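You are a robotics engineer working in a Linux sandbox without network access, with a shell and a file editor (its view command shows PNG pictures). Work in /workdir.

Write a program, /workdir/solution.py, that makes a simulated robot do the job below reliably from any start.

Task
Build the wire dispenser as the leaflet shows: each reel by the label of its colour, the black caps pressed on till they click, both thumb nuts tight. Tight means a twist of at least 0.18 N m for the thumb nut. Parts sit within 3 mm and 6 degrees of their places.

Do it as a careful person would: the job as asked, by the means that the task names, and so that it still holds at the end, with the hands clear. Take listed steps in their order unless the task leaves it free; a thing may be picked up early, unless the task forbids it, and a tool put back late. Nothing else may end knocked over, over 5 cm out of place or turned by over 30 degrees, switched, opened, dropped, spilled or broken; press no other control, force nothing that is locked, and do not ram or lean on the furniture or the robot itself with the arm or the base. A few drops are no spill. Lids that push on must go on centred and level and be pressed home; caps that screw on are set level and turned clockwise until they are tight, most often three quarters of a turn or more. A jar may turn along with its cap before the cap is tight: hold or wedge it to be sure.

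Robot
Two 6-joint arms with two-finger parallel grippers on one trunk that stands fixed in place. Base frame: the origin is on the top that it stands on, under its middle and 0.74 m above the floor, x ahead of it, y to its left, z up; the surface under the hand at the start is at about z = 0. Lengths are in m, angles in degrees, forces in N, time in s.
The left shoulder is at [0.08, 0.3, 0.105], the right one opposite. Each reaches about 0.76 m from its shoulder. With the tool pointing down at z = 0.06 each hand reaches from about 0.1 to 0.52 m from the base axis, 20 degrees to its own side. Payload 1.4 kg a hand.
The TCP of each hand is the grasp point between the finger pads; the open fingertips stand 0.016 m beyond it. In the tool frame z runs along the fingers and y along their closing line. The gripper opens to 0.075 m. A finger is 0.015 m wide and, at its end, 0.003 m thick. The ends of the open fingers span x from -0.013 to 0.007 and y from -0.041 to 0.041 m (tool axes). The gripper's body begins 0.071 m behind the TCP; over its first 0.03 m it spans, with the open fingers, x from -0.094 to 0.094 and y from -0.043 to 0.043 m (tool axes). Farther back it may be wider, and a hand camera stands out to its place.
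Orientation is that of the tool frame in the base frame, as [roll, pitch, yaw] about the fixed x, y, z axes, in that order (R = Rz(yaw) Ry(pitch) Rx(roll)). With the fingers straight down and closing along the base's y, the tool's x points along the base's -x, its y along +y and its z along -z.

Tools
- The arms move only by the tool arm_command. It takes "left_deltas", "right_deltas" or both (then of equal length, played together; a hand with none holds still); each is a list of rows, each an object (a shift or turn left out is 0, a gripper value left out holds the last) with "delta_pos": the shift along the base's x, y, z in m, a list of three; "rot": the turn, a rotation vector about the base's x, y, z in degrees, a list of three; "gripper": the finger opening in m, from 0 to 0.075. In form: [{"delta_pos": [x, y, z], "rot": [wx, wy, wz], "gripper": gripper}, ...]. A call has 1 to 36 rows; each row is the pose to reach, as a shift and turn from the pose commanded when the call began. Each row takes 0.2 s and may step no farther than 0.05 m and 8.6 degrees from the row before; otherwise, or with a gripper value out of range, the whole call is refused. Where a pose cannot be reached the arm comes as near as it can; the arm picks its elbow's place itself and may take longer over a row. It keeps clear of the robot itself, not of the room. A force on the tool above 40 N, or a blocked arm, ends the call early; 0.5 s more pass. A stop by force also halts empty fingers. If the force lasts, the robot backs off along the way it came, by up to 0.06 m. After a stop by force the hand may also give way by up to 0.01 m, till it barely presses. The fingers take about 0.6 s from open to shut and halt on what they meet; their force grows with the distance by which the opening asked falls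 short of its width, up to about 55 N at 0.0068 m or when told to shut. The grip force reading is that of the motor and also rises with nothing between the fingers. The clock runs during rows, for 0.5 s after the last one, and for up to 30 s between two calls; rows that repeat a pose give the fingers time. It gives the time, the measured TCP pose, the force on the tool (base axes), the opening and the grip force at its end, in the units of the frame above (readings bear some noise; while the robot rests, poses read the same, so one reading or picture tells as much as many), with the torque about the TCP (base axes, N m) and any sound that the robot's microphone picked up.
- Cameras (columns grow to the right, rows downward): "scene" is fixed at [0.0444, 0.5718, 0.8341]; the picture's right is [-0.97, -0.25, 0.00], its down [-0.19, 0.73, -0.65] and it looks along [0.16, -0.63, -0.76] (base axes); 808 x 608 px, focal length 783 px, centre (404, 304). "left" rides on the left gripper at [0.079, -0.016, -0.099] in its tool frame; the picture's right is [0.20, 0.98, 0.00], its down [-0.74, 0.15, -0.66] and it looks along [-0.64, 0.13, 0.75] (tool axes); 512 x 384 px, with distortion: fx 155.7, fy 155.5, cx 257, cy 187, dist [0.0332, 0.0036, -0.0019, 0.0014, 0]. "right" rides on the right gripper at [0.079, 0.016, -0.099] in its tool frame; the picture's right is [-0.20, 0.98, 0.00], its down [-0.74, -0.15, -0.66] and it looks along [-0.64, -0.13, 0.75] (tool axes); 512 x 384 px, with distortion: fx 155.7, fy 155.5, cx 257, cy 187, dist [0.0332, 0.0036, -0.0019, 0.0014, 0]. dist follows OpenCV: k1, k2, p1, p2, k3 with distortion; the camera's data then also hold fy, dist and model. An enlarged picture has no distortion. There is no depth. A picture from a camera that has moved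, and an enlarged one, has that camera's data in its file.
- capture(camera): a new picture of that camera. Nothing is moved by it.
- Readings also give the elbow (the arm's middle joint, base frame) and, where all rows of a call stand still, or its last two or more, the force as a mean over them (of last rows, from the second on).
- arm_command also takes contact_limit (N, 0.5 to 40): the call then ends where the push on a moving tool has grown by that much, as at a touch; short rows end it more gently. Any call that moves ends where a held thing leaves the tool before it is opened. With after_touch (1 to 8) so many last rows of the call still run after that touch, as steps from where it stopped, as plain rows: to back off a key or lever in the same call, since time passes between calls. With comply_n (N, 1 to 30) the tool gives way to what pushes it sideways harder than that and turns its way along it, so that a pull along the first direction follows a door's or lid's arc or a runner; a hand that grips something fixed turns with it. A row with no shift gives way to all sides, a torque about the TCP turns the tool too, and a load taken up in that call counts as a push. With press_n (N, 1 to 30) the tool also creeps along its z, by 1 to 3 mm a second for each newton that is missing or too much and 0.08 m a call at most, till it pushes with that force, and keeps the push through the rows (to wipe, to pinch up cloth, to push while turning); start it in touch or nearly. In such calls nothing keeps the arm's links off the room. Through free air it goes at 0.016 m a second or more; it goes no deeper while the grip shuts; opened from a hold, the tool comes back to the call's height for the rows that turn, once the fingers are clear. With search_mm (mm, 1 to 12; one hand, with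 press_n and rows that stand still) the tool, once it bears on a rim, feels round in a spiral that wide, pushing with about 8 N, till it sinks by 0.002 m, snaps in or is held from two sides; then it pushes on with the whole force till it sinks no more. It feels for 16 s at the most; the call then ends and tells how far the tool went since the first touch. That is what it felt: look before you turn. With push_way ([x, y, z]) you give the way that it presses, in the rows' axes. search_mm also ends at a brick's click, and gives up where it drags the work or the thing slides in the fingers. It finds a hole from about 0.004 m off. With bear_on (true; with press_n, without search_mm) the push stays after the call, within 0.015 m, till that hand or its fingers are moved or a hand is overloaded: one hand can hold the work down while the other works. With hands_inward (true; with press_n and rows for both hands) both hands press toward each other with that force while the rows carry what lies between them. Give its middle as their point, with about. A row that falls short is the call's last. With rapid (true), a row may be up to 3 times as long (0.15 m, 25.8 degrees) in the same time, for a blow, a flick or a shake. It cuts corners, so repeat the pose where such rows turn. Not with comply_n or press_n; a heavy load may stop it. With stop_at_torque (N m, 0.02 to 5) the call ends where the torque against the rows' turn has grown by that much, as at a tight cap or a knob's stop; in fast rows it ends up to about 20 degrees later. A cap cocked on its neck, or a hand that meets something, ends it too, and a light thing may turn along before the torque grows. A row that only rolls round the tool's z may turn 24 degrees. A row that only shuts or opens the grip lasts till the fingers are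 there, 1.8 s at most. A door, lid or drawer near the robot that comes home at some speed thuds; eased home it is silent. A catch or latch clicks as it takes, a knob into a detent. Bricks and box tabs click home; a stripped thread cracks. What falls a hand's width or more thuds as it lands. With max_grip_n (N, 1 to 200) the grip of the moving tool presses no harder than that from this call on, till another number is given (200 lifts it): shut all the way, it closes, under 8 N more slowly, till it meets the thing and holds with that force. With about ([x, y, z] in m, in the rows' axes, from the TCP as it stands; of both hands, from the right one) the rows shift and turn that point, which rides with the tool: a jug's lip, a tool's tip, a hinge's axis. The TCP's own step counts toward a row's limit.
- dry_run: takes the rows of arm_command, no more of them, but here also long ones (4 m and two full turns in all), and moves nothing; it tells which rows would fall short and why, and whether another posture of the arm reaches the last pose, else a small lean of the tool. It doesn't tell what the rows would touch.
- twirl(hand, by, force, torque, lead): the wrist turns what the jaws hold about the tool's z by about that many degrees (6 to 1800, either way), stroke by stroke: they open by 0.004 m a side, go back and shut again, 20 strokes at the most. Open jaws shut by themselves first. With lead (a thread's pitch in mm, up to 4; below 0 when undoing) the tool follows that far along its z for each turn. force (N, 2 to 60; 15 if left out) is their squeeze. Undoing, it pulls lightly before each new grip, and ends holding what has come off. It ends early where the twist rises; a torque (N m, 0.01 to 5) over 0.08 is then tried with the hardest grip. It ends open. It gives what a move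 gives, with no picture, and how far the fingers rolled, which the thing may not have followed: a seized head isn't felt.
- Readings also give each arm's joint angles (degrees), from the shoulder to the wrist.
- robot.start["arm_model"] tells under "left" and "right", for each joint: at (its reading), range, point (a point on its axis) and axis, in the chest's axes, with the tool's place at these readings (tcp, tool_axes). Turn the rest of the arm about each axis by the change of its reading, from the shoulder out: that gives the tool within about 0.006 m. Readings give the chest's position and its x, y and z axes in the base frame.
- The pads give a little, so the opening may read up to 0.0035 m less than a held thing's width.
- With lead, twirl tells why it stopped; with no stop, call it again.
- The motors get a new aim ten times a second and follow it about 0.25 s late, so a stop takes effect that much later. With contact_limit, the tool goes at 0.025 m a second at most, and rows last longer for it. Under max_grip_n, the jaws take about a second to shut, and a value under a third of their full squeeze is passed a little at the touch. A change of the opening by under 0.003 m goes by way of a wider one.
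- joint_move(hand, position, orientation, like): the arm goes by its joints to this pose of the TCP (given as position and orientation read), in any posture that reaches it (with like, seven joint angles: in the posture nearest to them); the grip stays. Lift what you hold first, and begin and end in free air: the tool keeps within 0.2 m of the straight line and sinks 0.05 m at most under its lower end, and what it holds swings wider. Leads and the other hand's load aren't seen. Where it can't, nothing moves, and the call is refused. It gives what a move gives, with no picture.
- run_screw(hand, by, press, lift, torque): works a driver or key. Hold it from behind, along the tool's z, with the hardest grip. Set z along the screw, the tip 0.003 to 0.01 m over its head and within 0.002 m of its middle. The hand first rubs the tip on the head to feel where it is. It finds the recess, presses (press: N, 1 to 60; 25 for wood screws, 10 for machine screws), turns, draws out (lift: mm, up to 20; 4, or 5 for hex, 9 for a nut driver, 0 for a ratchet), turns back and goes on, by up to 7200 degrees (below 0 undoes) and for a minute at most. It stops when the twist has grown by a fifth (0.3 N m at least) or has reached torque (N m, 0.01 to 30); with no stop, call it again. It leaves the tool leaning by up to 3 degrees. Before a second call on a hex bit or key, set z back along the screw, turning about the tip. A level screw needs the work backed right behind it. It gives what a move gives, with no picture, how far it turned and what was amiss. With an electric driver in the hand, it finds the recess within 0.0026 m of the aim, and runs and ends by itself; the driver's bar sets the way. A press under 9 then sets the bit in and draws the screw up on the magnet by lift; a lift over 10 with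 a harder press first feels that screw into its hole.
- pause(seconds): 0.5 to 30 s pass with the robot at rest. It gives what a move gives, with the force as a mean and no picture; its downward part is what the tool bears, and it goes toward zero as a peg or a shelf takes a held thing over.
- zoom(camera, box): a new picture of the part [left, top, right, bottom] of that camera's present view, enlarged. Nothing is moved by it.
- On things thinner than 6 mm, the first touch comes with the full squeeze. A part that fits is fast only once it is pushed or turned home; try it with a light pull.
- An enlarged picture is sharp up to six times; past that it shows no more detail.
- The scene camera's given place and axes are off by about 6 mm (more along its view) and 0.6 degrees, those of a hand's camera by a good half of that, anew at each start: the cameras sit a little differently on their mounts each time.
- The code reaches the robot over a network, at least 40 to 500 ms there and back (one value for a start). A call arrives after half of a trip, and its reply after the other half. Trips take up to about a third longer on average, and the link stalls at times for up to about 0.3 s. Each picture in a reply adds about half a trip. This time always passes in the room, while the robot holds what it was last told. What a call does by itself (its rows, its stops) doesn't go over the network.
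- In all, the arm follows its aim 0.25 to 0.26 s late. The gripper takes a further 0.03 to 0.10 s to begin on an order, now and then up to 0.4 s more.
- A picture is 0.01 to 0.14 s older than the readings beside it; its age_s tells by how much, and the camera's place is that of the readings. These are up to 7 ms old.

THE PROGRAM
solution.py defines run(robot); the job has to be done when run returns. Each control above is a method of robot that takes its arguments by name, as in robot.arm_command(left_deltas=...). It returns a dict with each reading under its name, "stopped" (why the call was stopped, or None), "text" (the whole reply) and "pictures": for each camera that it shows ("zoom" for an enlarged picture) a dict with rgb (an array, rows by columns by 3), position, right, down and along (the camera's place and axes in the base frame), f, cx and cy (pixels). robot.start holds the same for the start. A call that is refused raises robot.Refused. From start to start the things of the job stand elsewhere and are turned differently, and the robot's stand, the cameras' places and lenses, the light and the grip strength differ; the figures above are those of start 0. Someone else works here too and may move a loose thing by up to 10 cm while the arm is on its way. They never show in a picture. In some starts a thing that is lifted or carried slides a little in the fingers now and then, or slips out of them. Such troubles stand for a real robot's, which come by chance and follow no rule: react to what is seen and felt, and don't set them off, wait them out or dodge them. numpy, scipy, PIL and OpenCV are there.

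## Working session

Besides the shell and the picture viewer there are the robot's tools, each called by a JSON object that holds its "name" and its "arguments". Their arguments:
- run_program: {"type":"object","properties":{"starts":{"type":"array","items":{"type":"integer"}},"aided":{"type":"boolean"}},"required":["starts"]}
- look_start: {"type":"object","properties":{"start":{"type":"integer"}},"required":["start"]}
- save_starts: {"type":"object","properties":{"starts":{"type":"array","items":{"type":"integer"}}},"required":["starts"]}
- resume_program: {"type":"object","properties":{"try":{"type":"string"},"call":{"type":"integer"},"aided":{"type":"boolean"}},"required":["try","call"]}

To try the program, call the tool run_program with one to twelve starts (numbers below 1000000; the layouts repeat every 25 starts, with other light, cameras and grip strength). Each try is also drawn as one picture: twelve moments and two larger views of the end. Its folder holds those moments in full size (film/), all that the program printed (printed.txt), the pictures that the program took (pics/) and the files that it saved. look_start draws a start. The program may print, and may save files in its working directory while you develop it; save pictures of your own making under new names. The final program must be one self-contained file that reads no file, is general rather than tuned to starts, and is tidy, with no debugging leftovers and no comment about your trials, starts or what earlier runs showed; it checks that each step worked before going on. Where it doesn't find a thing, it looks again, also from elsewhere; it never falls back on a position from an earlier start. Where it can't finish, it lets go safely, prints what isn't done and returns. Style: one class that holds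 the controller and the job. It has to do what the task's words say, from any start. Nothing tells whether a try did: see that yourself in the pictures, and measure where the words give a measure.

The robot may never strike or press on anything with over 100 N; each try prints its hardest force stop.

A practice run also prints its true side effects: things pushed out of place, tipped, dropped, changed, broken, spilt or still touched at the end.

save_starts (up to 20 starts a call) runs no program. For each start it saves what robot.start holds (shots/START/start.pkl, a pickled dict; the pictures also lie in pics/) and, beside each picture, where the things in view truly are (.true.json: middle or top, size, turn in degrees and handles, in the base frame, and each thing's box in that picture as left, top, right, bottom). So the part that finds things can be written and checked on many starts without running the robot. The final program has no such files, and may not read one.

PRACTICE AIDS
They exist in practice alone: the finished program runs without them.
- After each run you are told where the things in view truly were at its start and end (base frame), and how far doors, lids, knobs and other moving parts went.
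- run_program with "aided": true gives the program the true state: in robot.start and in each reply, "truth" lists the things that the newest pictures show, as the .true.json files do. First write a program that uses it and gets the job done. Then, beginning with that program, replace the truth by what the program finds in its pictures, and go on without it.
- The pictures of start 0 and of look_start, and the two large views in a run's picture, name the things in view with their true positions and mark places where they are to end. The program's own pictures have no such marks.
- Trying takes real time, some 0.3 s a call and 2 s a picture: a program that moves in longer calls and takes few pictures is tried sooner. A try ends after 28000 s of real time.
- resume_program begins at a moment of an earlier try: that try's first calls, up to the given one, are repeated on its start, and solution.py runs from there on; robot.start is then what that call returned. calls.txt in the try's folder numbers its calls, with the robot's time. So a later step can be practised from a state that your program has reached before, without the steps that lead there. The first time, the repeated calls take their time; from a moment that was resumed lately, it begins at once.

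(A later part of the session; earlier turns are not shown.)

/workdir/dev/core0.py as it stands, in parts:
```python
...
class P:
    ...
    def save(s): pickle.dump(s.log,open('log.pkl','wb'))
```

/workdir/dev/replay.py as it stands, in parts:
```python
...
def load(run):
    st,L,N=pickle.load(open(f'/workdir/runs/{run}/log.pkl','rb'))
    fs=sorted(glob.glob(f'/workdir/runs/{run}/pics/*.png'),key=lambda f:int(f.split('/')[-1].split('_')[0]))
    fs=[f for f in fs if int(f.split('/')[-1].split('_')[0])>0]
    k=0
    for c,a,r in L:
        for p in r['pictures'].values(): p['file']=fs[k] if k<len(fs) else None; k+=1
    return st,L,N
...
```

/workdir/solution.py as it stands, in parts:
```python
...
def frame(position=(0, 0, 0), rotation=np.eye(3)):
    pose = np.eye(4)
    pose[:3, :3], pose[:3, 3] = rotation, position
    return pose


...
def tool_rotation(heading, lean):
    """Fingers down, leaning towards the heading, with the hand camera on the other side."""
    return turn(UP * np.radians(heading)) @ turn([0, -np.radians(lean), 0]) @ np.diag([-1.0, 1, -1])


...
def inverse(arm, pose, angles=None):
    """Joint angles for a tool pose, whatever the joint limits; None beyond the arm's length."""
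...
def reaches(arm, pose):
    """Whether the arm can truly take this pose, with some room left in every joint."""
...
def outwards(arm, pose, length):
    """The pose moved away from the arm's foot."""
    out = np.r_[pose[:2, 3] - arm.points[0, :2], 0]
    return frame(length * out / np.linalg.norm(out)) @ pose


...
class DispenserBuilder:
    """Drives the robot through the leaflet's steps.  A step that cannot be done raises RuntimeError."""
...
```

{"name": "run_program", "arguments": {"starts": [221,222,223,224,225,226,227,228,229,230,231,232]}}

```text
start 221: the program ran to its end; ended at 1410 s after 725 calls; force stops 0; side effects: none; picture: runs/023_start221/film.png
truly, at the start (base frame, m): felt washer middle [0.338, 0.292, 0.004], turned 40.0 degrees; blue wire reel middle [0.286, 0.412, 0.015], turned 167.0 degrees; nylon roller middle [0.6, -0.27, 0.007], turned -102.0 degrees; felt washer middle [0.359, 0.218, 0.004], turned 104.0 degrees; green wire reel middle [0.409, 0.392, 0.015], turned 158.0 degrees; nylon roller middle [0.208, -0.062, 0.007], turned -45.0 degrees; felt washer middle [0.476, 0.247, 0.004], turned -79.0 degrees; nylon roller middle [0.315, -0.311, 0.007], turned 138.0 degrees; roller guard middle [0.455, -0.222, 0.015], turned -86.0 degrees; spindle cap middle [0.257, -0.126, 0.008], turned 1.0 degrees; spindle cap middle [0.391, -0.231, 0.008], turned -104.0 degrees; spindle cap middle [0.333, -0.149, 0.008], turned 80.0 degrees; thumb nut middle [0.198, -0.286, 0.007], turned -145.0 degrees; thumb nut middle [0.439, -0.341, 0.007], turned -141.0 degrees; wooden rest middle [0.455, -0.222, 0.006], turned -86.0 degrees; yellow jig peg middle [0.405, 0.491, 0.027], turned 90.0 degrees
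truly, at the end (base frame, m): blue wire reel middle [0.423, 0.105, 0.041], turned 97.0 degrees; nylon roller middle [0.311, -0.009, 0.025], turned 5.0 degrees; green wire reel middle [0.423, 0.02, 0.041], turned 106.0 degrees; nylon roller middle [0.335, 0.02, 0.025], turned -56.0 degrees; red wire reel middle [0.423, -0.065, 0.041], turned -28.0 degrees; nylon roller middle [0.311, 0.049, 0.025], turned -89.0 degrees; roller guard middle [0.323, 0.02, 0.036], turned -90.0 degrees; spindle cap middle [0.423, 0.02, 0.065], turned 59.0 degrees; spindle cap middle [0.423, -0.065, 0.065], turned -83.0 degrees; spindle cap middle [0.423, 0.105, 0.065], turned 111.0 degrees; thumb nut middle [0.323, 0.082, 0.046], turned 50.0 degrees; thumb nut middle [0.323, -0.042, 0.046], turned -27.0 degrees; teal t-shirt middle [0.212, -0.639, 0.022]; red jig peg middle [0.305, 0.539, 0.027], turned 90.0 degrees; blue jig peg middle [0.305, 0.491, 0.027], turned 90.0 degrees; yellow jig peg middle [0.355, 0.539, 0.027], turned 90.0 degrees
The wire dispenser is built.

start 222: the program ran to its end; ended at 58 s after 16 calls; force stops 0; side effects: none; picture: runs/023_start222/film.png
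truly, at the start (base frame, m): felt washer middle [0.249, -0.02, 0.004], turned -114.0 degrees; blue wire reel middle [0.45, 0.249, 0.015], turned 105.0 degrees; nylon roller middle [0.335, -0.344, 0.007], turned -127.0 degrees; felt washer middle [0.556, 0.21, 0.004], turned -139.0 degrees; green wire reel middle [0.375, 0.136, 0.015], turned 61.0 degrees; nylon roller middle [0.587, -0.375, 0.007], turned -31.0 degrees; felt washer middle [0.482, 0.087, 0.004], turned -83.0 degrees; red wire reel middle [0.279, 0.233, 0.015], turned -142.0 degrees; nylon roller middle [0.173, -0.153, 0.007], turned -148.0 degrees; roller guard middle [0.442, -0.355, 0.015], turned -78.0 degrees; spindle cap middle [0.203, -0.107, 0.008], turned -92.0 degrees; spindle cap middle [0.212, -0.21, 0.008], turned 102.0 degrees; spindle cap middle [0.313, -0.231, 0.008], turned -61.0 degrees; thumb nut middle [0.13, -0.255, 0.007], turned -81.0 degrees; thumb nut middle [0.268, -0.301, 0.007], turned 82.0 degrees; yellow jig peg middle [0.405, 0.391, 0.027], turned 90.0 degrees
truly, at the end (base frame, m): felt washer middle [0.249, -0.02, 0.004], turned -114.0 degrees; blue wire reel middle [0.45, 0.249, 0.015], turned 105.0 degrees; nylon roller middle [0.335, -0.344, 0.007], turned -127.0 degrees; felt washer middle [0.556, 0.21, 0.004], turned -139.0 degrees; green wire reel middle [0.375, 0.136, 0.015], turned 61.0 degrees; nylon roller middle [0.587, -0.375, 0.007], turned -31.0 degrees; felt washer middle [0.482, 0.087, 0.004], turned -83.0 degrees; red wire reel middle [0.279, 0.233, 0.015], turned -142.0 degrees; nylon roller middle [0.173, -0.153, 0.007], turned -148.0 degrees; roller guard middle [0.442, -0.355, 0.015], turned -78.0 degrees; spindle cap middle [0.203, -0.107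, 0.008], turned -92.0 degrees; spindle cap middle [0.212, -0.21, 0.008], turned 102.0 degrees; spindle cap middle [0.313, -0.231, 0.008], turned -61.0 degrees; thumb nut middle [0.13, -0.255, 0.007], turned -81.0 degrees; thumb nut middle [0.268, -0.301, 0.007], turned 82.0 degrees; teal t-shirt middle [0.212, -0.739, 0.022]
Stopped: the dispenser's base was not found.
Not fitted: felt washer, felt washer, felt washer, red reel, blue reel, green reel, black cap, black cap, black cap, nylon roller, nylon roller, nylon roller, guard, thumb nut, thumb nut.

start 223: the program ran to its end; ended at 1768 s after 835 calls; force stops 0; side effects: none; picture: runs/023_start223/film.png
truly, at the start (base frame, m): felt washer middle [0.15, 0.213, 0.004], turned -155.0 degrees; blue wire reel middle [0.39, 0.256, 0.015], turned -91.0 degrees; nylon roller middle [0.35, -0.245, 0.007], turned 172.0 degrees; felt washer middle [0.175, 0.03, 0.004], turned 165.0 degrees; green wire reel middle [0.618, 0.277, 0.015], turned -120.0 degrees; nylon roller middle [0.272, -0.329, 0.007], turned 50.0 degrees; felt washer middle [0.297, 0.26, 0.004], turned -175.0 degrees; red wire reel middle [0.373, 0.364, 0.015], turned 75.0 degrees; nylon roller middle [0.414, -0.312, 0.007], turned -1.0 degrees; roller guard middle [0.47, -0.235, 0.015], turned -90.0 degrees; spindle cap middle [0.205, -0.122, 0.008], turned -178.0 degrees; spindle cap middle [0.234, -0.162, 0.008], turned 97.0 degrees; spindle cap middle [0.402, -0.181, 0.008], turned -179.0 degrees; thumb nut middle [0.272, -0.213, 0.007], turned 108.0 degrees; thumb nut middle [0.353, -0.299, 0.007], turned -149.0 degrees; wooden rest middle [0.47, -0.235, 0.006], turned -90.0 degrees
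truly, at the end (base frame, m): blue wire reel middle [0.423, 0.104, 0.041], turned -127.0 degrees; nylon roller middle [0.311, 0.049, 0.025], turned -116.0 degrees; green wire reel middle [0.423, 0.019, 0.041], turned -164.0 degrees; nylon roller middle [0.334, 0.02, 0.025], turned 108.0 degrees; red wire reel middle [0.423, -0.065, 0.041], turned 2.0 degrees; nylon roller middle [0.311, -0.009, 0.025], turned 63.0 degrees; roller guard middle [0.323, 0.02, 0.036], turned -90.0 degrees; spindle cap middle [0.423, 0.105, 0.065], turned -163.0 degrees; spindle cap middle [0.423, 0.02, 0.065], turned 175.0 degrees; spindle cap middle [0.423, -0.065, 0.065], turned -162.0 degrees; thumb nut middle [0.323, -0.042, 0.046], turned -164.0 degrees; thumb nut middle [0.323, 0.082, 0.046], turned 3.0 degrees; teal t-shirt middle [0.212, -0.639, 0.022]; red jig peg middle [0.305, 0.539, 0.027], turned 90.0 degrees; blue jig peg middle [0.305, 0.491, 0.027], turned 90.0 degrees; yellow jig peg middle [0.355, 0.539, 0.027], turned 90.0 degrees
The wire dispenser is built.

start 224: the program ran to its end; ended at 1418 s after 766 calls; force stops 0; side effects: none; picture: runs/023_start224/film.png
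truly, at the start (base frame, m): felt washer middle [0.141, -0.228, 0.004], turned -88.0 degrees; blue wire reel middle [0.337, 0.087, 0.015], turned -85.0 degrees; nylon roller middle [0.187, -0.577, 0.007], turned -54.0 degrees; felt washer middle [0.477, 0.068, 0.004], turned 40.0 degrees; green wire reel middle [0.418, -0.036, 0.015], turned -18.0 degrees; nylon roller middle [0.546, -0.545, 0.007], turned 37.0 degrees; felt washer middle [0.205, -0.055, 0.004], turned 141.0 degrees; red wire reel middle [0.134, 0.033, 0.015], turned -91.0 degrees; nylon roller middle [0.195, -0.379, 0.007], turned -111.0 degrees; roller guard middle [0.477, -0.574, 0.015], turned -93.0 degrees; spindle cap middle [0.29, -0.462, 0.008], turned 106.0 degrees; spindle cap middle [0.234, -0.453, 0.008], turned -114.0 degrees; spindle cap middle [0.458, -0.453, 0.008], turned -74.0 degrees; thumb nut middle [0.103, -0.571, 0.007], turned 107.0 degrees; thumb nut middle [0.362, -0.642, 0.007], turned -53.0 degrees; red jig peg middle [0.405, 0.239, 0.027], turned 90.0 degrees
truly, at the end (base frame, m): felt washer middle [0.423, -0.28, 0.022], turned -127.0 degrees; blue wire reel middle [0.423, -0.195, 0.041], turned -93.0 degrees; nylon roller middle [0.334, -0.28, 0.025], turned 13.0 degrees; green wire reel middle [0.423, -0.28, 0.041], turned -54.0 degrees; nylon roller middle [0.312, -0.309, 0.025], turned 97.0 degrees; felt washer middle [0.422, -0.195, 0.022], turned 82.0 degrees; red wire reel middle [0.423, -0.365, 0.041], turned -179.0 degrees; nylon roller middle [0.311, -0.251, 0.025], turned 19.0 degrees; roller guard middle [0.323, -0.28, 0.036], turned 90.0 degrees; spindle cap middle [0.423, -0.28, 0.065], turned 130.0 degrees; spindle cap middle [0.423, -0.195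, 0.065], turned -44.0 degrees; spindle cap middle [0.423, -0.365, 0.065], turned -79.0 degrees; thumb nut middle [0.323, -0.218, 0.046], turned -102.0 degrees; thumb nut middle [0.323, -0.342, 0.046], turned 63.0 degrees; teal t-shirt middle [0.212, -0.939, 0.022]
The wire dispenser is built.

start 225: the program ran to its end; ended at 1479 s after 811 calls; force stops 0; side effects: none; picture: runs/023_start225/film.png
truly, at the start (base frame, m): felt washer middle [0.466, 0.155, 0.004], turned -157.0 degrees; blue wire reel middle [0.267, 0.217, 0.015], turned 129.0 degrees; nylon roller middle [0.388, -0.392, 0.007], turned -22.0 degrees; felt washer middle [0.218, -0.037, 0.004], turned 135.0 degrees; green wire reel middle [0.56, 0.213, 0.015], turned 170.0 degrees; nylon roller middle [0.22, -0.183, 0.007], turned 6.0 degrees; felt washer middle [0.112, 0.179, 0.004], turned 54.0 degrees; red wire reel middle [0.132, -0.039, 0.015], turned -136.0 degrees; nylon roller middle [0.478, -0.222, 0.007], turned 95.0 degrees; roller guard middle [0.47, -0.335, 0.015], turned -90.0 degrees; spindle cap middle [0.232, -0.297, 0.008], turned -21.0 degrees; spindle cap middle [0.388, -0.24, 0.008], turned -2.0 degrees; spindle cap middle [0.401, -0.31, 0.008], turned 95.0 degrees; thumb nut middle [0.352, -0.328, 0.007], turned -94.0 degrees; thumb nut middle [0.332, -0.376, 0.007], turned 35.0 degrees; yellow jig peg middle [0.405, 0.391, 0.027], turned 90.0 degrees
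truly, at the end (base frame, m): blue wire reel middle [0.424, 0.005, 0.041], turned 82.0 degrees; nylon roller middle [0.311, -0.051, 0.025], turned 73.0 degrees; green wire reel middle [0.423, -0.08, 0.041], turned 103.0 degrees; felt washer middle [0.424, -0.165, 0.022], turned -73.0 degrees; red wire reel middle [0.424, -0.165, 0.041], turned 153.0 degrees; nylon roller middle [0.312, -0.109, 0.025], turned -164.0 degrees; roller guard middle [0.323, -0.08, 0.036], turned 90.0 degrees; spindle cap middle [0.423, -0.08, 0.065], turned 39.0 degrees; spindle cap middle [0.423, -0.165, 0.065], turned 9.0 degrees; spindle cap middle [0.423, 0.005, 0.065], turned 138.0 degrees; thumb nut middle [0.323, -0.018, 0.046], turned -3.0 degrees; thumb nut middle [0.323, -0.142, 0.046], turned 143.0 degrees; teal t-shirt middle [0.212, -0.739, 0.022]; red jig peg middle [0.305, 0.439, 0.027], turned 90.0 degrees
The wire dispenser is built.

start 226: the program ran to its end; ended at 1390 s after 736 calls; force stops 0; side effects: none; picture: runs/023_start226/film.png
truly, at the start (base frame, m): felt washer middle [0.166, 0.007, 0.004], turned 32.0 degrees; nylon roller middle [0.211, -0.256, 0.007], turned 108.0 degrees; felt washer middle [0.212, -0.075, 0.004], turned -156.0 degrees; green wire reel middle [0.367, 0.333, 0.015], turned -65.0 degrees; nylon roller middle [0.4, -0.156, 0.007], turned 106.0 degrees; felt washer middle [0.249, 0.295, 0.004], turned -178.0 degrees; red wire reel middle [0.213, 0.144, 0.015], turned -50.0 degrees; nylon roller middle [0.216, -0.14, 0.007], turned 178.0 degrees; roller guard middle [0.502, -0.273, 0.015], turned -100.0 degrees; spindle cap middle [0.266, -0.195, 0.008], turned -68.0 degrees; spindle cap middle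 [0.298, -0.143, 0.008], turned 16.0 degrees; spindle cap middle [0.423, -0.21, 0.008], turned -64.0 degrees; thumb nut middle [0.226, -0.338, 0.007], turned 121.0 degrees; thumb nut middle [0.428, -0.284, 0.007], turned 56.0 degrees; wooden rest middle [0.502, -0.273, 0.006], turned -100.0 degrees; yellow jig peg middle [0.405, 0.491, 0.027], turned 90.0 degrees
truly, at the end (base frame, m): blue wire reel middle [0.423, 0.105, 0.041], turned 44.0 degrees; nylon roller middle [0.311, -0.009, 0.025], turned -174.0 degrees; green wire reel middle [0.423, 0.019, 0.041], turned -121.0 degrees; nylon roller middle [0.312, 0.049, 0.025], turned 164.0 degrees; red wire reel middle [0.424, -0.065, 0.041], turned -89.0 degrees; nylon roller middle [0.334, 0.02, 0.025], turned -180.0 degrees; roller guard middle [0.324, 0.02, 0.036], turned -90.0 degrees; spindle cap middle [0.423, 0.02, 0.065], turned -26.0 degrees; spindle cap middle [0.423, 0.105, 0.065], turned 34.0 degrees; spindle cap middle [0.423, -0.065, 0.065], turned -45.0 degrees; thumb nut middle [0.323, -0.042, 0.046], turned -106.0 degrees; thumb nut middle [0.323, 0.082, 0.046], turned -162.0 degrees; teal t-shirt middle [0.212, -0.639, 0.022]; red jig peg middle [0.305, 0.539, 0.027], turned 90.0 degrees; blue jig peg middle [0.305, 0.491, 0.027], turned 90.0 degrees
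The wire dispenser is built.

start 227: the program ran to its end; ended at 350 s after 218 calls; force stops 0; side effects: none; picture: runs/023_start227/film.png
truly, at the start (base frame, m): felt washer middle [0.214, -0.197, 0.004], turned 105.0 degrees; blue wire reel middle [0.409, 0.012, 0.015], turned -102.0 degrees; nylon roller middle [0.199, -0.651, 0.007], turned 176.0 degrees; felt washer middle [0.383, -0.08, 0.004], turned -126.0 degrees; green wire reel middle [0.55, 0.014, 0.015], turned -66.0 degrees; nylon roller middle [0.494, -0.258, 0.007], turned 36.0 degrees; felt washer middle [0.3, -0.038, 0.004], turned 43.0 degrees; red wire reel middle [0.15, -0.019, 0.015], turned -15.0 degrees; nylon roller middle [0.338, -0.556, 0.007], turned 54.0 degrees; roller guard middle [0.461, -0.579, 0.015], turned -63.0 degrees; spindle cap middle [0.175, -0.318, 0.008], turned 172.0 degrees; spindle cap middle [0.253, -0.424, 0.008], turned 39.0 degrees; spindle cap middle [0.329, -0.463, 0.008], turned 135.0 degrees; thumb nut middle [0.138, -0.52, 0.007], turned 20.0 degrees; thumb nut middle [0.341, -0.632, 0.007], turned 160.0 degrees; red jig peg middle [0.405, 0.239, 0.027], turned 90.0 degrees
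truly, at the end (base frame, m): felt washer middle [0.424, -0.365, 0.022], turned 89.0 degrees; blue wire reel middle [0.424, -0.195, 0.041], turned -98.0 degrees; nylon roller middle [0.199, -0.651, 0.007], turned 176.0 degrees; felt washer middle [0.424, -0.28, 0.022], turned -158.0 degrees; green wire reel middle [0.55, 0.014, 0.015], turned -66.0 degrees; nylon roller middle [0.494, -0.258, 0.007], turned 36.0 degrees; felt washer middle [0.424, -0.195, 0.022], turned 12.0 degrees; red wire reel middle [0.15, -0.019, 0.015], turned -15.0 degrees; nylon roller middle [0.338, -0.556, 0.007], turned 54.0 degrees; roller guard middle [0.461, -0.579, 0.015], turned -63.0 degrees; spindle cap middle [0.175, -0.318, 0.008], turned 172.0 degrees; spindle cap middle [0.253, -0.424, 0.008], turned 39.0 degrees; spindle cap middle [0.329, -0.463, 0.008], turned 135.0 degrees; thumb nut middle [0.138, -0.52, 0.007], turned 20.0 degrees; thumb nut middle [0.341, -0.632, 0.007], turned 160.0 degrees; teal t-shirt middle [0.212, -0.939, 0.022]
Stopped: the right arm cannot reach [0.549 0.001 0.056].
Not fitted: green reel, red reel, black cap, black cap, black cap, nylon roller, nylon roller, nylon roller, guard, thumb nut, thumb nut.

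start 228: the program ran to its end; ended at 1336 s after 725 calls; force stops 0; side effects: none; picture: runs/023_start228/film.png
truly, at the start (base frame, m): felt washer middle [0.143, -0.088, 0.004], turned 113.0 degrees; blue wire reel middle [0.285, 0.055, 0.015], turned 6.0 degrees; nylon roller middle [0.324, -0.42, 0.007], turned 177.0 degrees; felt washer middle [0.214, -0.206, 0.004], turned -142.0 degrees; green wire reel middle [0.444, 0.109, 0.015], turned 55.0 degrees; nylon roller middle [0.211, -0.151, 0.007], turned 4.0 degrees; felt washer middle [0.22, 0.126, 0.004], turned -18.0 degrees; red wire reel middle [0.095, 0.116, 0.015], turned -27.0 degrees; nylon roller middle [0.26, -0.048, 0.007], turned 150.0 degrees; roller guard middle [0.505, -0.451, 0.015], turned -62.0 degrees; spindle cap middle [0.211, -0.31, 0.008], turned 153.0 degrees; spindle cap middle [0.275, -0.363, 0.008], turned 135.0 degrees; spindle cap middle [0.411, -0.373, 0.008], turned 30.0 degrees; thumb nut middle [0.266, -0.439, 0.007], turned 156.0 degrees; thumb nut middle [0.29, -0.505, 0.007], turned 50.0 degrees; yellow jig peg middle [0.405, 0.291, 0.027], turned 90.0 degrees
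truly, at the end (base frame, m): blue wire reel middle [0.423, -0.095, 0.041], turned -24.0 degrees; nylon roller middle [0.312, -0.151, 0.025], turned -172.0 degrees; felt washer middle [0.423, -0.264, 0.022], turned -164.0 degrees; green wire reel middle [0.423, -0.179, 0.041], turned 70.0 degrees; nylon roller middle [0.334, -0.18, 0.025], turned -17.0 degrees; felt washer middle [0.424, -0.18, 0.022], turned -42.0 degrees; red wire reel middle [0.424, -0.265, 0.041], turned -123.0 degrees; nylon roller middle [0.311, -0.209, 0.025], turned -151.0 degrees; roller guard middle [0.323, -0.18, 0.036], turned 90.0 degrees; spindle cap middle [0.423, -0.265, 0.065], turned -167.0 degrees; spindle cap middle [0.423, -0.095, 0.065], turned -164.0 degrees; spindle cap middle [0.423, -0.18, 0.065], turned 89.0 degrees; thumb nut middle [0.323, -0.118, 0.046], turned -70.0 degrees; thumb nut middle [0.323, -0.242, 0.046], turned 164.0 degrees; teal t-shirt middle [0.212, -0.839, 0.022]
The wire dispenser is built.

start 229: the program ran to its end; ended at 1624 s after 833 calls; force stops 0; side effects: none; picture: runs/023_start229/film.png
truly, at the start (base frame, m): felt washer middle [0.231, -0.029, 0.004], turned -73.0 degrees; blue wire reel middle [0.375, 0.04, 0.015], turned -28.0 degrees; nylon roller middle [0.148, -0.323, 0.007], turned -148.0 degrees; felt washer middle [0.213, 0.109, 0.004], turned -13.0 degrees; green wire reel middle [0.416, 0.199, 0.015], turned 52.0 degrees; nylon roller middle [0.257, -0.129, 0.007], turned -154.0 degrees; felt washer middle [0.229, -0.215, 0.004], turned 150.0 degrees; red wire reel middle [0.143, -0.047, 0.015], turned -80.0 degrees; nylon roller middle [0.132, -0.393, 0.007], turned -59.0 degrees; roller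 guard middle [0.467, -0.426, 0.015], turned -85.0 degrees; spindle cap middle [0.262, -0.355, 0.008], turned -159.0 degrees; spindle cap middle [0.313, -0.389, 0.008], turned 76.0 degrees; spindle cap middle [0.394, -0.347, 0.008], turned 76.0 degrees; thumb nut middle [0.285, -0.524, 0.007], turned 45.0 degrees; thumb nut middle [0.38, -0.517, 0.007], turned -117.0 degrees; yellow jig peg middle [0.405, 0.291, 0.027], turned 90.0 degrees
truly, at the end (base frame, m): felt washer middle [0.424, -0.094, 0.022], turned -133.0 degrees; blue wire reel middle [0.424, -0.095, 0.041], turned -29.0 degrees; nylon roller middle [0.311, -0.209, 0.025], turned -67.0 degrees; felt washer middle [0.424, -0.179, 0.022], turned -63.0 degrees; green wire reel middle [0.422, -0.18, 0.041], turned 12.0 degrees; nylon roller middle [0.334, -0.18, 0.025], turned -128.0 degrees; felt washer middle [0.424, -0.265, 0.022], turned 143.0 degrees; red wire reel middle [0.424, -0.265, 0.041], turned -148.0 degrees; nylon roller middle [0.311, -0.151, 0.025], turned 12.0 degrees; roller guard middle [0.323, -0.18, 0.036], turned 90.0 degrees; spindle cap middle [0.423, -0.095, 0.065], turned -95.0 degrees; spindle cap middle [0.423, -0.18, 0.065], turned 115.0 degrees; spindle cap middle [0.423, -0.265, 0.065], turned 106.0 degrees; thumb nut middle [0.323, -0.118, 0.046], turned -171.0 degrees; thumb nut middle [0.323, -0.242, 0.046], turned -7.0 degrees; teal t-shirt middle [0.212, -0.839, 0.022]
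The wire dispenser is built.

start 230: the program ran to its end; ended at 1464 s after 791 calls; force stops 0; side effects: none; picture: runs/023_start230/film.png
truly, at the start (base frame, m): felt washer middle [0.228, 0.034, 0.004], turned -153.0 degrees; blue wire reel middle [0.412, 0.037, 0.015], turned 72.0 degrees; nylon roller middle [0.306, -0.531, 0.007], turned 41.0 degrees; felt washer middle [0.241, -0.038, 0.004], turned 96.0 degrees; green wire reel middle [0.538, 0.127, 0.015], turned -156.0 degrees; nylon roller middle [0.183, -0.323, 0.007], turned -82.0 degrees; felt washer middle [0.206, -0.215, 0.004], turned 144.0 degrees; red wire reel middle [0.146, 0.033, 0.015], turned 38.0 degrees; nylon roller middle [0.192, -0.382, 0.007], turned -116.0 degrees; roller guard middle [0.463, -0.444, 0.015], turned -99.0 degrees; spindle cap middle [0.225, -0.317, 0.008], turned 96.0 degrees; spindle cap middle [0.25, -0.363, 0.008], turned 122.0 degrees; spindle cap middle [0.351, -0.367, 0.008], turned -90.0 degrees; thumb nut middle [0.311, -0.451, 0.007], turned 10.0 degrees; thumb nut middle [0.404, -0.53, 0.007], turned 98.0 degrees; yellow jig peg middle [0.405, 0.291, 0.027], turned 90.0 degrees
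truly, at the end (base frame, m): blue wire reel middle [0.423, -0.095, 0.041], turned 102.0 degrees; nylon roller middle [0.312, -0.209, 0.025], turned 137.0 degrees; green wire reel middle [0.424, -0.18, 0.041], turned 110.0 degrees; nylon roller middle [0.312, -0.151, 0.025], turned 57.0 degrees; red wire reel middle [0.424, -0.265, 0.041], turned -36.0 degrees; nylon roller middle [0.335, -0.18, 0.025], turned -39.0 degrees; roller guard middle [0.324, -0.179, 0.036], turned 90.0 degrees; spindle cap middle [0.423, -0.18, 0.065], turned 151.0 degrees; spindle cap middle [0.423, -0.095, 0.065], turned -171.0 degrees; spindle cap middle [0.423, -0.265, 0.065], turned -82.0 degrees; thumb nut middle [0.323, -0.118, 0.046], turned 139.0 degrees; thumb nut middle [0.323, -0.242, 0.046], turned -155.0 degrees; teal t-shirt middle [0.212, -0.839, 0.022]
The wire dispenser is built.

start 231: the program ran to its end; ended at 1597 s after 754 calls; force stops 0; side effects: none; picture: runs/023_start231/film.png
truly, at the start (base frame, m): felt washer middle [0.208, -0.018, 0.004], turned 40.0 degrees; blue wire reel middle [0.486, 0.372, 0.015], turned 17.0 degrees; nylon roller middle [0.162, -0.11, 0.007], turned 17.0 degrees; felt washer middle [0.24, 0.275, 0.004], turned 80.0 degrees; green wire reel middle [0.589, 0.258, 0.015], turned 53.0 degrees; nylon roller middle [0.355, -0.271, 0.007], turned 124.0 degrees; felt washer middle [0.366, 0.297, 0.004], turned 152.0 degrees; red wire reel middle [0.247, 0.182, 0.015], turned 139.0 degrees; nylon roller middle [0.245, -0.182, 0.007], turned 86.0 degrees; roller guard middle [0.445, -0.289, 0.015], turned -82.0 degrees; spindle cap middle [0.299, -0.239, 0.008], turned 82.0 degrees; spindle cap middle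 [0.361, -0.219, 0.008], turned -167.0 degrees; spindle cap middle [0.454, -0.181, 0.008], turned 75.0 degrees; thumb nut middle [0.22, -0.359, 0.007], turned -163.0 degrees; thumb nut middle [0.341, -0.366, 0.007], turned -102.0 degrees; wooden rest middle [0.445, -0.289, 0.006], turned -82.0 degrees
truly, at the end (base frame, m): blue wire reel middle [0.423, 0.055, 0.041], turned -41.0 degrees; nylon roller middle [0.334, -0.03, 0.025], turned 45.0 degrees; felt washer middle [0.423, -0.115, 0.022], turned 11.0 degrees; green wire reel middle [0.423, -0.03, 0.041], turned 16.0 degrees; nylon roller middle [0.311, -0.059, 0.025], turned 177.0 degrees; red wire reel middle [0.423, -0.115, 0.041], turned 97.0 degrees; nylon roller middle [0.311, -0.001, 0.025], turned 132.0 degrees; roller guard middle [0.323, -0.029, 0.036], turned 90.0 degrees; spindle cap middle [0.423, 0.055, 0.065], turned 128.0 degrees; spindle cap middle [0.423, -0.03, 0.065], turned -131.0 degrees; spindle cap middle [0.423, -0.115, 0.065], turned 9.0 degrees; thumb nut middle [0.323, -0.092, 0.046], turned -25.0 degrees; thumb nut middle [0.323, 0.032, 0.046], turned 24.0 degrees; teal t-shirt middle [0.212, -0.689, 0.022]; red jig peg middle [0.305, 0.489, 0.027], turned 90.0 degrees; blue jig peg middle [0.305, 0.441, 0.027], turned 90.0 degrees
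The wire dispenser is built.

start 232: the program ran to its end; ended at 1519 s after 769 calls; force stops 0; side effects: none; picture: runs/023_start232/film.png
truly, at the start (base frame, m): felt washer middle [0.191, -0.225, 0.004], turned 109.0 degrees; blue wire reel middle [0.372, 0.11, 0.015], turned 57.0 degrees; nylon roller middle [0.152, -0.346, 0.007], turned -174.0 degrees; felt washer middle [0.176, -0.107, 0.004], turned 60.0 degrees; green wire reel middle [0.632, 0.131, 0.015], turned -122.0 degrees; nylon roller middle [0.235, -0.52, 0.007], turned -159.0 degrees; felt washer middle [0.418, 0.005, 0.004], turned -138.0 degrees; red wire reel middle [0.23, 0.157, 0.015], turned 32.0 degrees; nylon roller middle [0.372, -0.52, 0.007], turned -55.0 degrees; roller guard middle [0.464, -0.426, 0.015], turned -97.0 degrees; spindle cap middle [0.269, -0.359, 0.008], turned 101.0 degrees; spindle cap middle [0.383, -0.407, 0.008], turned 54.0 degrees; spindle cap middle [0.371, -0.351, 0.008], turned -117.0 degrees; thumb nut middle [0.292, -0.445, 0.007], turned 42.0 degrees; thumb nut middle [0.38, -0.47, 0.007], turned 158.0 degrees; yellow jig peg middle [0.405, 0.291, 0.027], turned 90.0 degrees
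truly, at the end (base frame, m): felt washer middle [0.423, -0.265, 0.022], turned 114.0 degrees; blue wire reel middle [0.423, -0.096, 0.041], turned 34.0 degrees; nylon roller middle [0.311, -0.209, 0.025], turned -56.0 degrees; green wire reel middle [0.423, -0.18, 0.041], turned -158.0 degrees; nylon roller middle [0.335, -0.18, 0.025], turned -57.0 degrees; felt washer middle [0.422, -0.18, 0.022], turned 169.0 degrees; red wire reel middle [0.423, -0.264, 0.041], turned -31.0 degrees; nylon roller middle [0.311, -0.151, 0.025], turned 70.0 degrees; roller guard middle [0.322, -0.181, 0.036], turned 90.0 degrees; spindle cap middle [0.423, -0.095, 0.065], turned 159.0 degrees; spindle cap middle [0.423, -0.265, 0.065], turned 77.0 degrees; spindle cap middle [0.423, -0.18, 0.065], turned -61.0 degrees; thumb nut middle [0.323, -0.242, 0.046], turned 145.0 degrees; thumb nut middle [0.323, -0.118, 0.046], turned -86.0 degrees; teal t-shirt middle [0.212, -0.839, 0.022]
The wire dispenser is built.
```

```bash
cd /workdir; ls runs/023_start222 runs/023_start222/pics; cat runs/023_start222/calls.txt | cut -c1-200; tail -32 runs/023_start227/calls.txt | cut -c1-220
```

```text
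runs/023_start222:
calls.txt
film
film.png
pics
printed.txt
solution.py

runs/023_start222/pics:
000_left.json
000_left.png
000_right.json
000_right.png
000_scene.json
000_scene.png
005_scene.json
005_scene.png
006_zoom.json
006_zoom.png
009_right.json
009_right.png
010_zoom.json
010_zoom.png
015_left.json
015_left.png
016_zoom.json
016_zoom.png
021_right.json
021_right.png
022_zoom.json
022_zoom.png
1 6.5 s arm_command
2 12.9 s arm_command
3 13.1 s capture
4 13.5 s zoom
5 20.9 s arm_command
6 21.1 s capture
7 21.5 s zoom
8 28.9 s arm_command
9 36.6 s arm_command
10 36.8 s capture
11 37.2 s zoom
12 45.0 s arm_command
13 50.9 s arm_command
14 51.1 s capture
15 51.6 s zoom
16 57.5 s arm_command
187 294.5 s zoom
188 297.7 s arm_command
189 297.9 s zoom
190 301.0 s arm_command
191 303.4 s arm_command
192 304.9 s arm_command
193 307.3 s arm_command
194 311.7 s arm_command
195 311.9 s zoom
196 312.2 s zoom
197 312.6 s capture
198 315.3 s arm_command
199 317.8 s arm_command
200 318.0 s zoom
201 318.4 s zoom
202 318.7 s capture
203 324.8 s arm_command
204 325.0 s zoom
205 325.3 s zoom
206 325.6 s capture
207 327.2 s arm_command
208 329.4 s arm_command
209 329.6 s zoom
210 330.0 s capture
211 330.4 s zoom
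212 335.6 s arm_command
213 335.8 s capture
214 336.1 s zoom
215 339.0 s arm_command
216 339.4 s zoom
217 347.5 s arm_command
218 349.6 s arm_command
```

```bash
cd /workdir; mkdir -p pics; python3 - <<'E'
from PIL import Image
d='runs/023_start222/pics/'
fs=['005_scene','006_zoom','009_right','010_zoom','015_left','016_zoom']
W=Image.new('RGB',(1280,1440))
for i,f in enumerate(fs): W.paste(Image.open(d+f+'.png').resize((640,480)),((i%2)*640,(i//2)*480))
W.save('pics/t.png')
E
cat runs/023_start222/pics/005_scene.json; cat runs/023_start222/pics/006_zoom.json; cat dev/replay.py
```

```text
{"position": [-0.0824, -0.0125, 0.6337], "right": [-0.1593, -0.9872, 0.0], "down": [-0.7788, 0.1257, -0.6145], "along": [0.6067, -0.0979, -0.7889], "f": 318.7, "cx": 404.0, "cy": 304.0, "age_s": 0.106}{"position": [-0.0824, -0.0125, 0.6337], "right": [-0.1593, -0.9872, 0.0], "down": [-0.7788, 0.1257, -0.6145], "along": [0.6067, -0.0979, -0.7889], "f": 1374.4, "cx": 1238.4, "cy": -4.3, "age_s": 0.113}import pickle,sys,glob,cv2,numpy as np
sys.path.insert(0,'/workdir')
np.set_printoptions(suppress=True,linewidth=200)
def load(run):
    st,L,N=pickle.load(open(f'/workdir/runs/{run}/log.pkl','rb'))
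    fs=sorted(glob.glob(f'/workdir/runs/{run}/pics/*.png'),key=lambda f:int(f.split('/')[-1].split('_')[0]))
    fs=[f for f in fs if int(f.split('/')[-1].split('_')[0])>0]
    k=0
    for c,a,r in L:
        for p in r['pictures'].values(): p['file']=fs[k] if k<len(fs) else None; k+=1
    return st,L,N
def rgb(p):
    p=dict(p); p['rgb']=cv2.imread(p['file'])[...,::-1].copy(); return p
class Replay:
    def __init__(s,run): s.start,s.L,s.N=load(run); s.i=0
    def __getattr__(s,name):
        def f(**k):
            c,a,r=s.L[s.i]; s.i+=1
            assert c==name,(s.i,c,name)
            r=dict(r); r['pictures']={n:rgb(p) for n,p in r['pictures'].items()}; return r
        return f
```

View /workdir/pics/t.png

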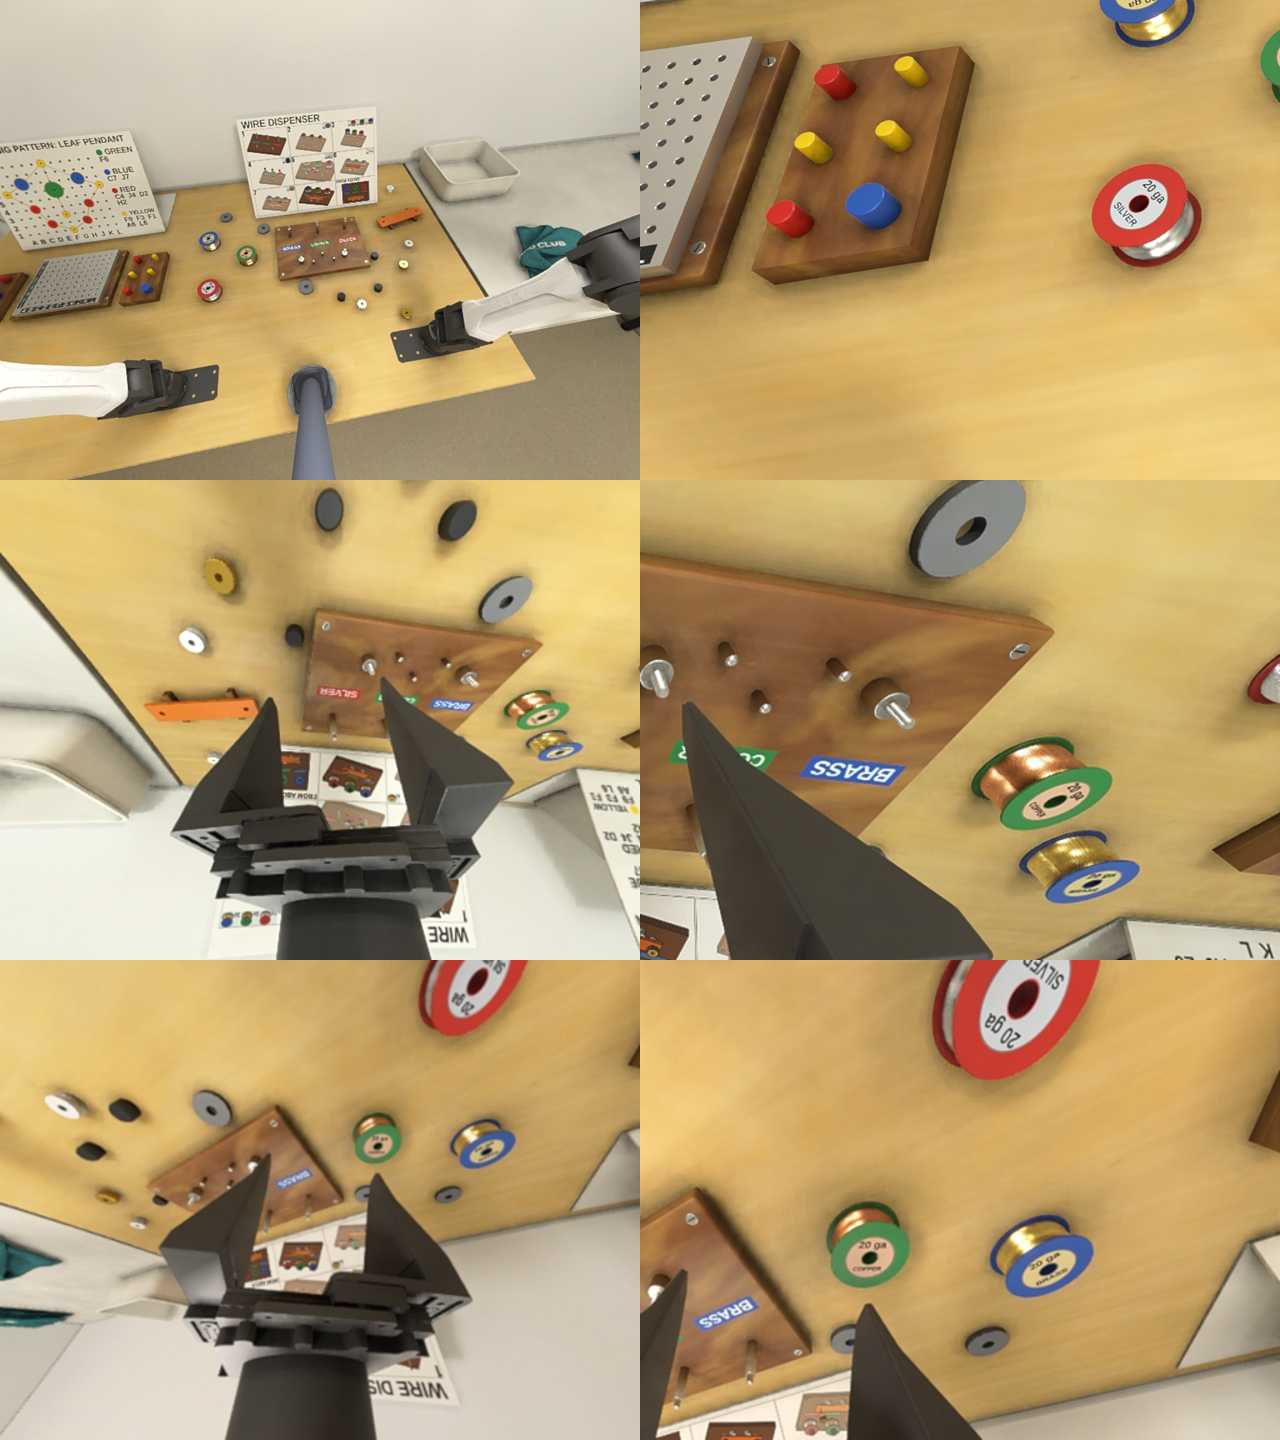

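```bash
cd /workdir; ls runs/023_start227/pics | tail -8; python3 - <<'E'
from PIL import Image
import glob
fs=sorted(glob.glob('runs/023_start227/pics/*.png'))[-3:]
W=Image.new('RGB',(1536,384))
for i,f in enumerate(fs): W.paste(Image.open(f).resize((512,384)),(i*512,0)); print(open(f[:-3]+'json').read())
W.save('pics/t.png')
E
ls shots; ls shots/0 shots/0/pics
```

```text
244_zoom.json
244_zoom.png
247_right.json
247_right.png
248_zoom.json
248_zoom.png
250_zoom.json
250_zoom.png
{"position": [0.408, 0.0176, 0.1199], "right": [0.1056, 0.9856, 0.132], "down": [0.3104, -0.1588, 0.9373], "along": [0.9448, -0.0581, -0.3227], "f": 155.7, "cx": 257.0, "cy": 187.0, "fy": 155.5, "dist": [0.0332, 0.0036, -0.0019, 0.0014, 0], "model": "radial", "age_s": 0.048}
{"position": [0.408, 0.0175, 0.1198], "right": [0.1056, 0.9856, 0.132], "down": [0.3104, -0.1588, 0.9373], "along": [0.9448, -0.0581, -0.3227], "f": 785.3, "cx": 256.3, "cy": 465.9, "age_s": 0.038}
{"position": [0.4251, 0.0261, 0.1048], "right": [0.1119, 0.9841, 0.1379], "down": [0.3055, -0.1661, 0.9376], "along": [0.9456, -0.0628, -0.3192], "f": 667.4, "cx": 311.2, "cy": 420.0, "age_s": 0.04}
0
1
10
100
101
102
103
104
105
106
107
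108
109
11
110
111
112
113
114
115
116
117
118
119
12
13
14
15
16
17
18
19
2
20
21
22
23
24
3
4
5
6
7
8
9
shots/0:
pics
start.pkl

shots/0/pics:
000_left.json
000_left.png
000_left.true.json
000_right.json
000_right.png
000_right.true.json
000_scene.json
000_scene.png
000_scene.true.json
```

View /workdir/pics/t.png

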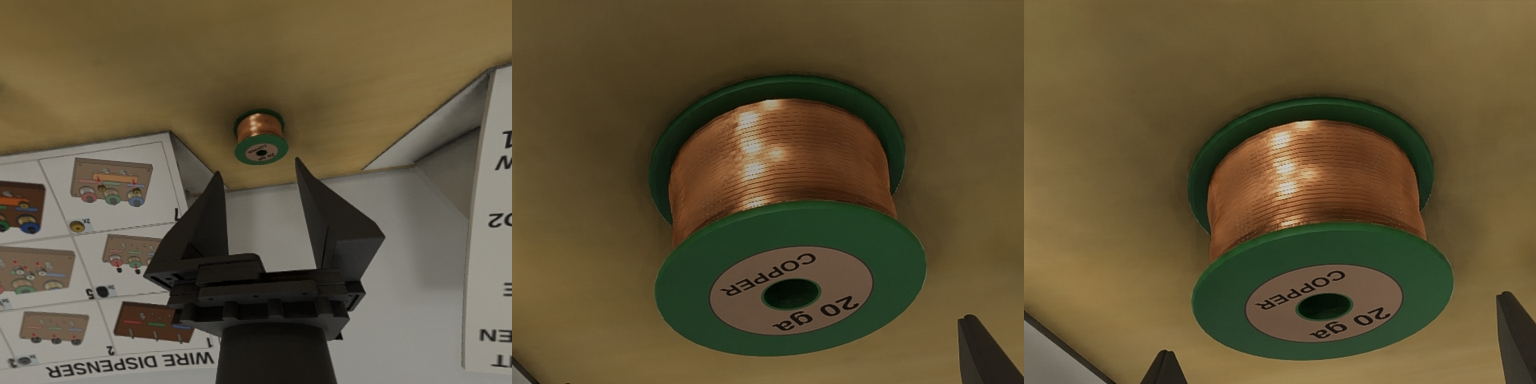

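```bash
cd /workdir/dev; cat > t77.py <<'E'
from replay import *
import solution as S
st=pickle.load(open('../shots/2/start.pkl','rb'))
class R: start=st
b=S.DispenserBuilder(R()); arm=b.arms['right']
for h in (-13,2):
  for lean in (30,36):
    for out in (0.004,0,-.002,-.004,-.006,-.01,-.015,-.02):
        p=S.outwards(arm,S.frame((.549,.001,.056),S.tool_rotation(h,lean)),out)
        q=S.inverse(arm,p); print(h,lean,out,None if q is None else np.degrees(q).round(1),S.reaches(arm,p))
E
python3 t77.py
```

```text
-13 30 0.004 None False
-13 30 0 None False
-13 30 -0.002 None False
-13 30 -0.004 None False
-13 30 -0.006 None False
-13 30 -0.01 None False
-13 30 -0.015 None False
-13 30 -0.02 [ 35.1  61.2  29.   68.7 111.8  44. ] True
-13 36 0.004 [ 36.3  68.1  17.2  69.4 116.5  43.2] False
-13 36 0 [ 36.3  62.7  27.9  64.  116.5  43.3] True
-13 36 -0.002 [ 36.4  61.1  31.   62.6 116.5  43.3] True
-13 36 -0.004 [ 36.4  59.8  33.5  61.3 116.5  43.3] True
-13 36 -0.006 [ 36.4  58.6  35.8  60.3 116.5  43.3] True
-13 36 -0.01 [ 36.4  56.5  39.8  58.4 116.5  43.4] True
-13 36 -0.015 [ 36.5  54.3  44.   56.5 116.5  43.4] True
-13 36 -0.02 [ 36.5  52.2  47.7  54.8 116.6  43.5] True
2 30 0.004 None False
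2 30 0 None False
2 30 -0.002 [ 34.   65.1  21.9  66.9 105.4  28.4] True
2 30 -0.004 [ 34.   62.8  26.4  64.6 105.4  28.4] True
2 30 -0.006 [ 34.   61.1  29.8  63.  105.4  28.5] True
2 30 -0.01 [ 34.1  58.5  34.9  60.6 105.4  28.5] True
2 30 -0.015 [ 34.1  55.8  39.9  58.2 105.4  28.5] True
2 30 -0.02 [ 34.1  53.5  44.1  56.3 105.4  28.5] True
2 36 0.004 [ 35.   54.7  44.   49.9 108.7  27.7] True
2 36 0 [ 35.   53.   47.1  48.5 108.7  27.7] True
2 36 -0.002 [ 35.   52.3  48.5  47.9 108.7  27.7] True
2 36 -0.004 [ 35.   51.5  49.8  47.3 108.7  27.7] True
2 36 -0.006 [ 35.   50.8  51.2  46.7 108.7  27.8] True
2 36 -0.01 [ 35.1  49.4  53.7  45.6 108.7  27.8] True
2 36 -0.015 [ 35.1  47.8  56.6  44.3 108.7  27.8] True
2 36 -0.02 [ 35.1  46.2  59.3  43.1 108.7  27.8] True
```

{"name": "save_starts", "arguments": {"starts": [222,227,300,301,302,303,304,305,306,307,308,309,310,311,312,313,314,315,316,317]}}

```text
shots/222: start.pkl, pics/000_scene.true.json, pics/000_right.true.json, pics/000_left.true.json
shots/227: start.pkl, pics/000_scene.true.json, pics/000_right.true.json, pics/000_left.true.json
shots/300: start.pkl, pics/000_scene.true.json, pics/000_right.true.json, pics/000_left.true.json
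shots/301: start.pkl, pics/000_scene.true.json, pics/000_right.true.json, pics/000_left.true.json
shots/302: start.pkl, pics/000_scene.true.json, pics/000_right.true.json, pics/000_left.true.json
shots/303: start.pkl, pics/000_scene.true.json, pics/000_right.true.json, pics/000_left.true.json
shots/304: start.pkl, pics/000_scene.true.json, pics/000_right.true.json, pics/000_left.true.json
shots/305: start.pkl, pics/000_scene.true.json, pics/000_right.true.json, pics/000_left.true.json
shots/306: start.pkl, pics/000_scene.true.json, pics/000_right.true.json, pics/000_left.true.json
shots/307: start.pkl, pics/000_scene.true.json, pics/000_right.true.json, pics/000_left.true.json
shots/308: start.pkl, pics/000_scene.true.json, pics/000_right.true.json, pics/000_left.true.json
shots/309: start.pkl, pics/000_scene.true.json, pics/000_right.true.json, pics/000_left.true.json
shots/310: start.pkl, pics/000_scene.true.json, pics/000_right.true.json, pics/000_left.true.json
shots/311: start.pkl, pics/000_scene.true.json, pics/000_right.true.json, pics/000_left.true.json
shots/312: start.pkl, pics/000_scene.true.json, pics/000_right.true.json, pics/000_left.true.json
shots/313: start.pkl, pics/000_scene.true.json, pics/000_right.true.json, pics/000_left.true.json
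shots/314: start.pkl, pics/000_scene.true.json, pics/000_right.true.json, pics/000_left.true.json
shots/315: start.pkl, pics/000_scene.true.json, pics/000_right.true.json, pics/000_left.true.json
shots/316: start.pkl, pics/000_scene.true.json, pics/000_right.true.json, pics/000_left.true.json
shots/317: start.pkl, pics/000_scene.true.json, pics/000_right.true.json, pics/000_left.true.json
```

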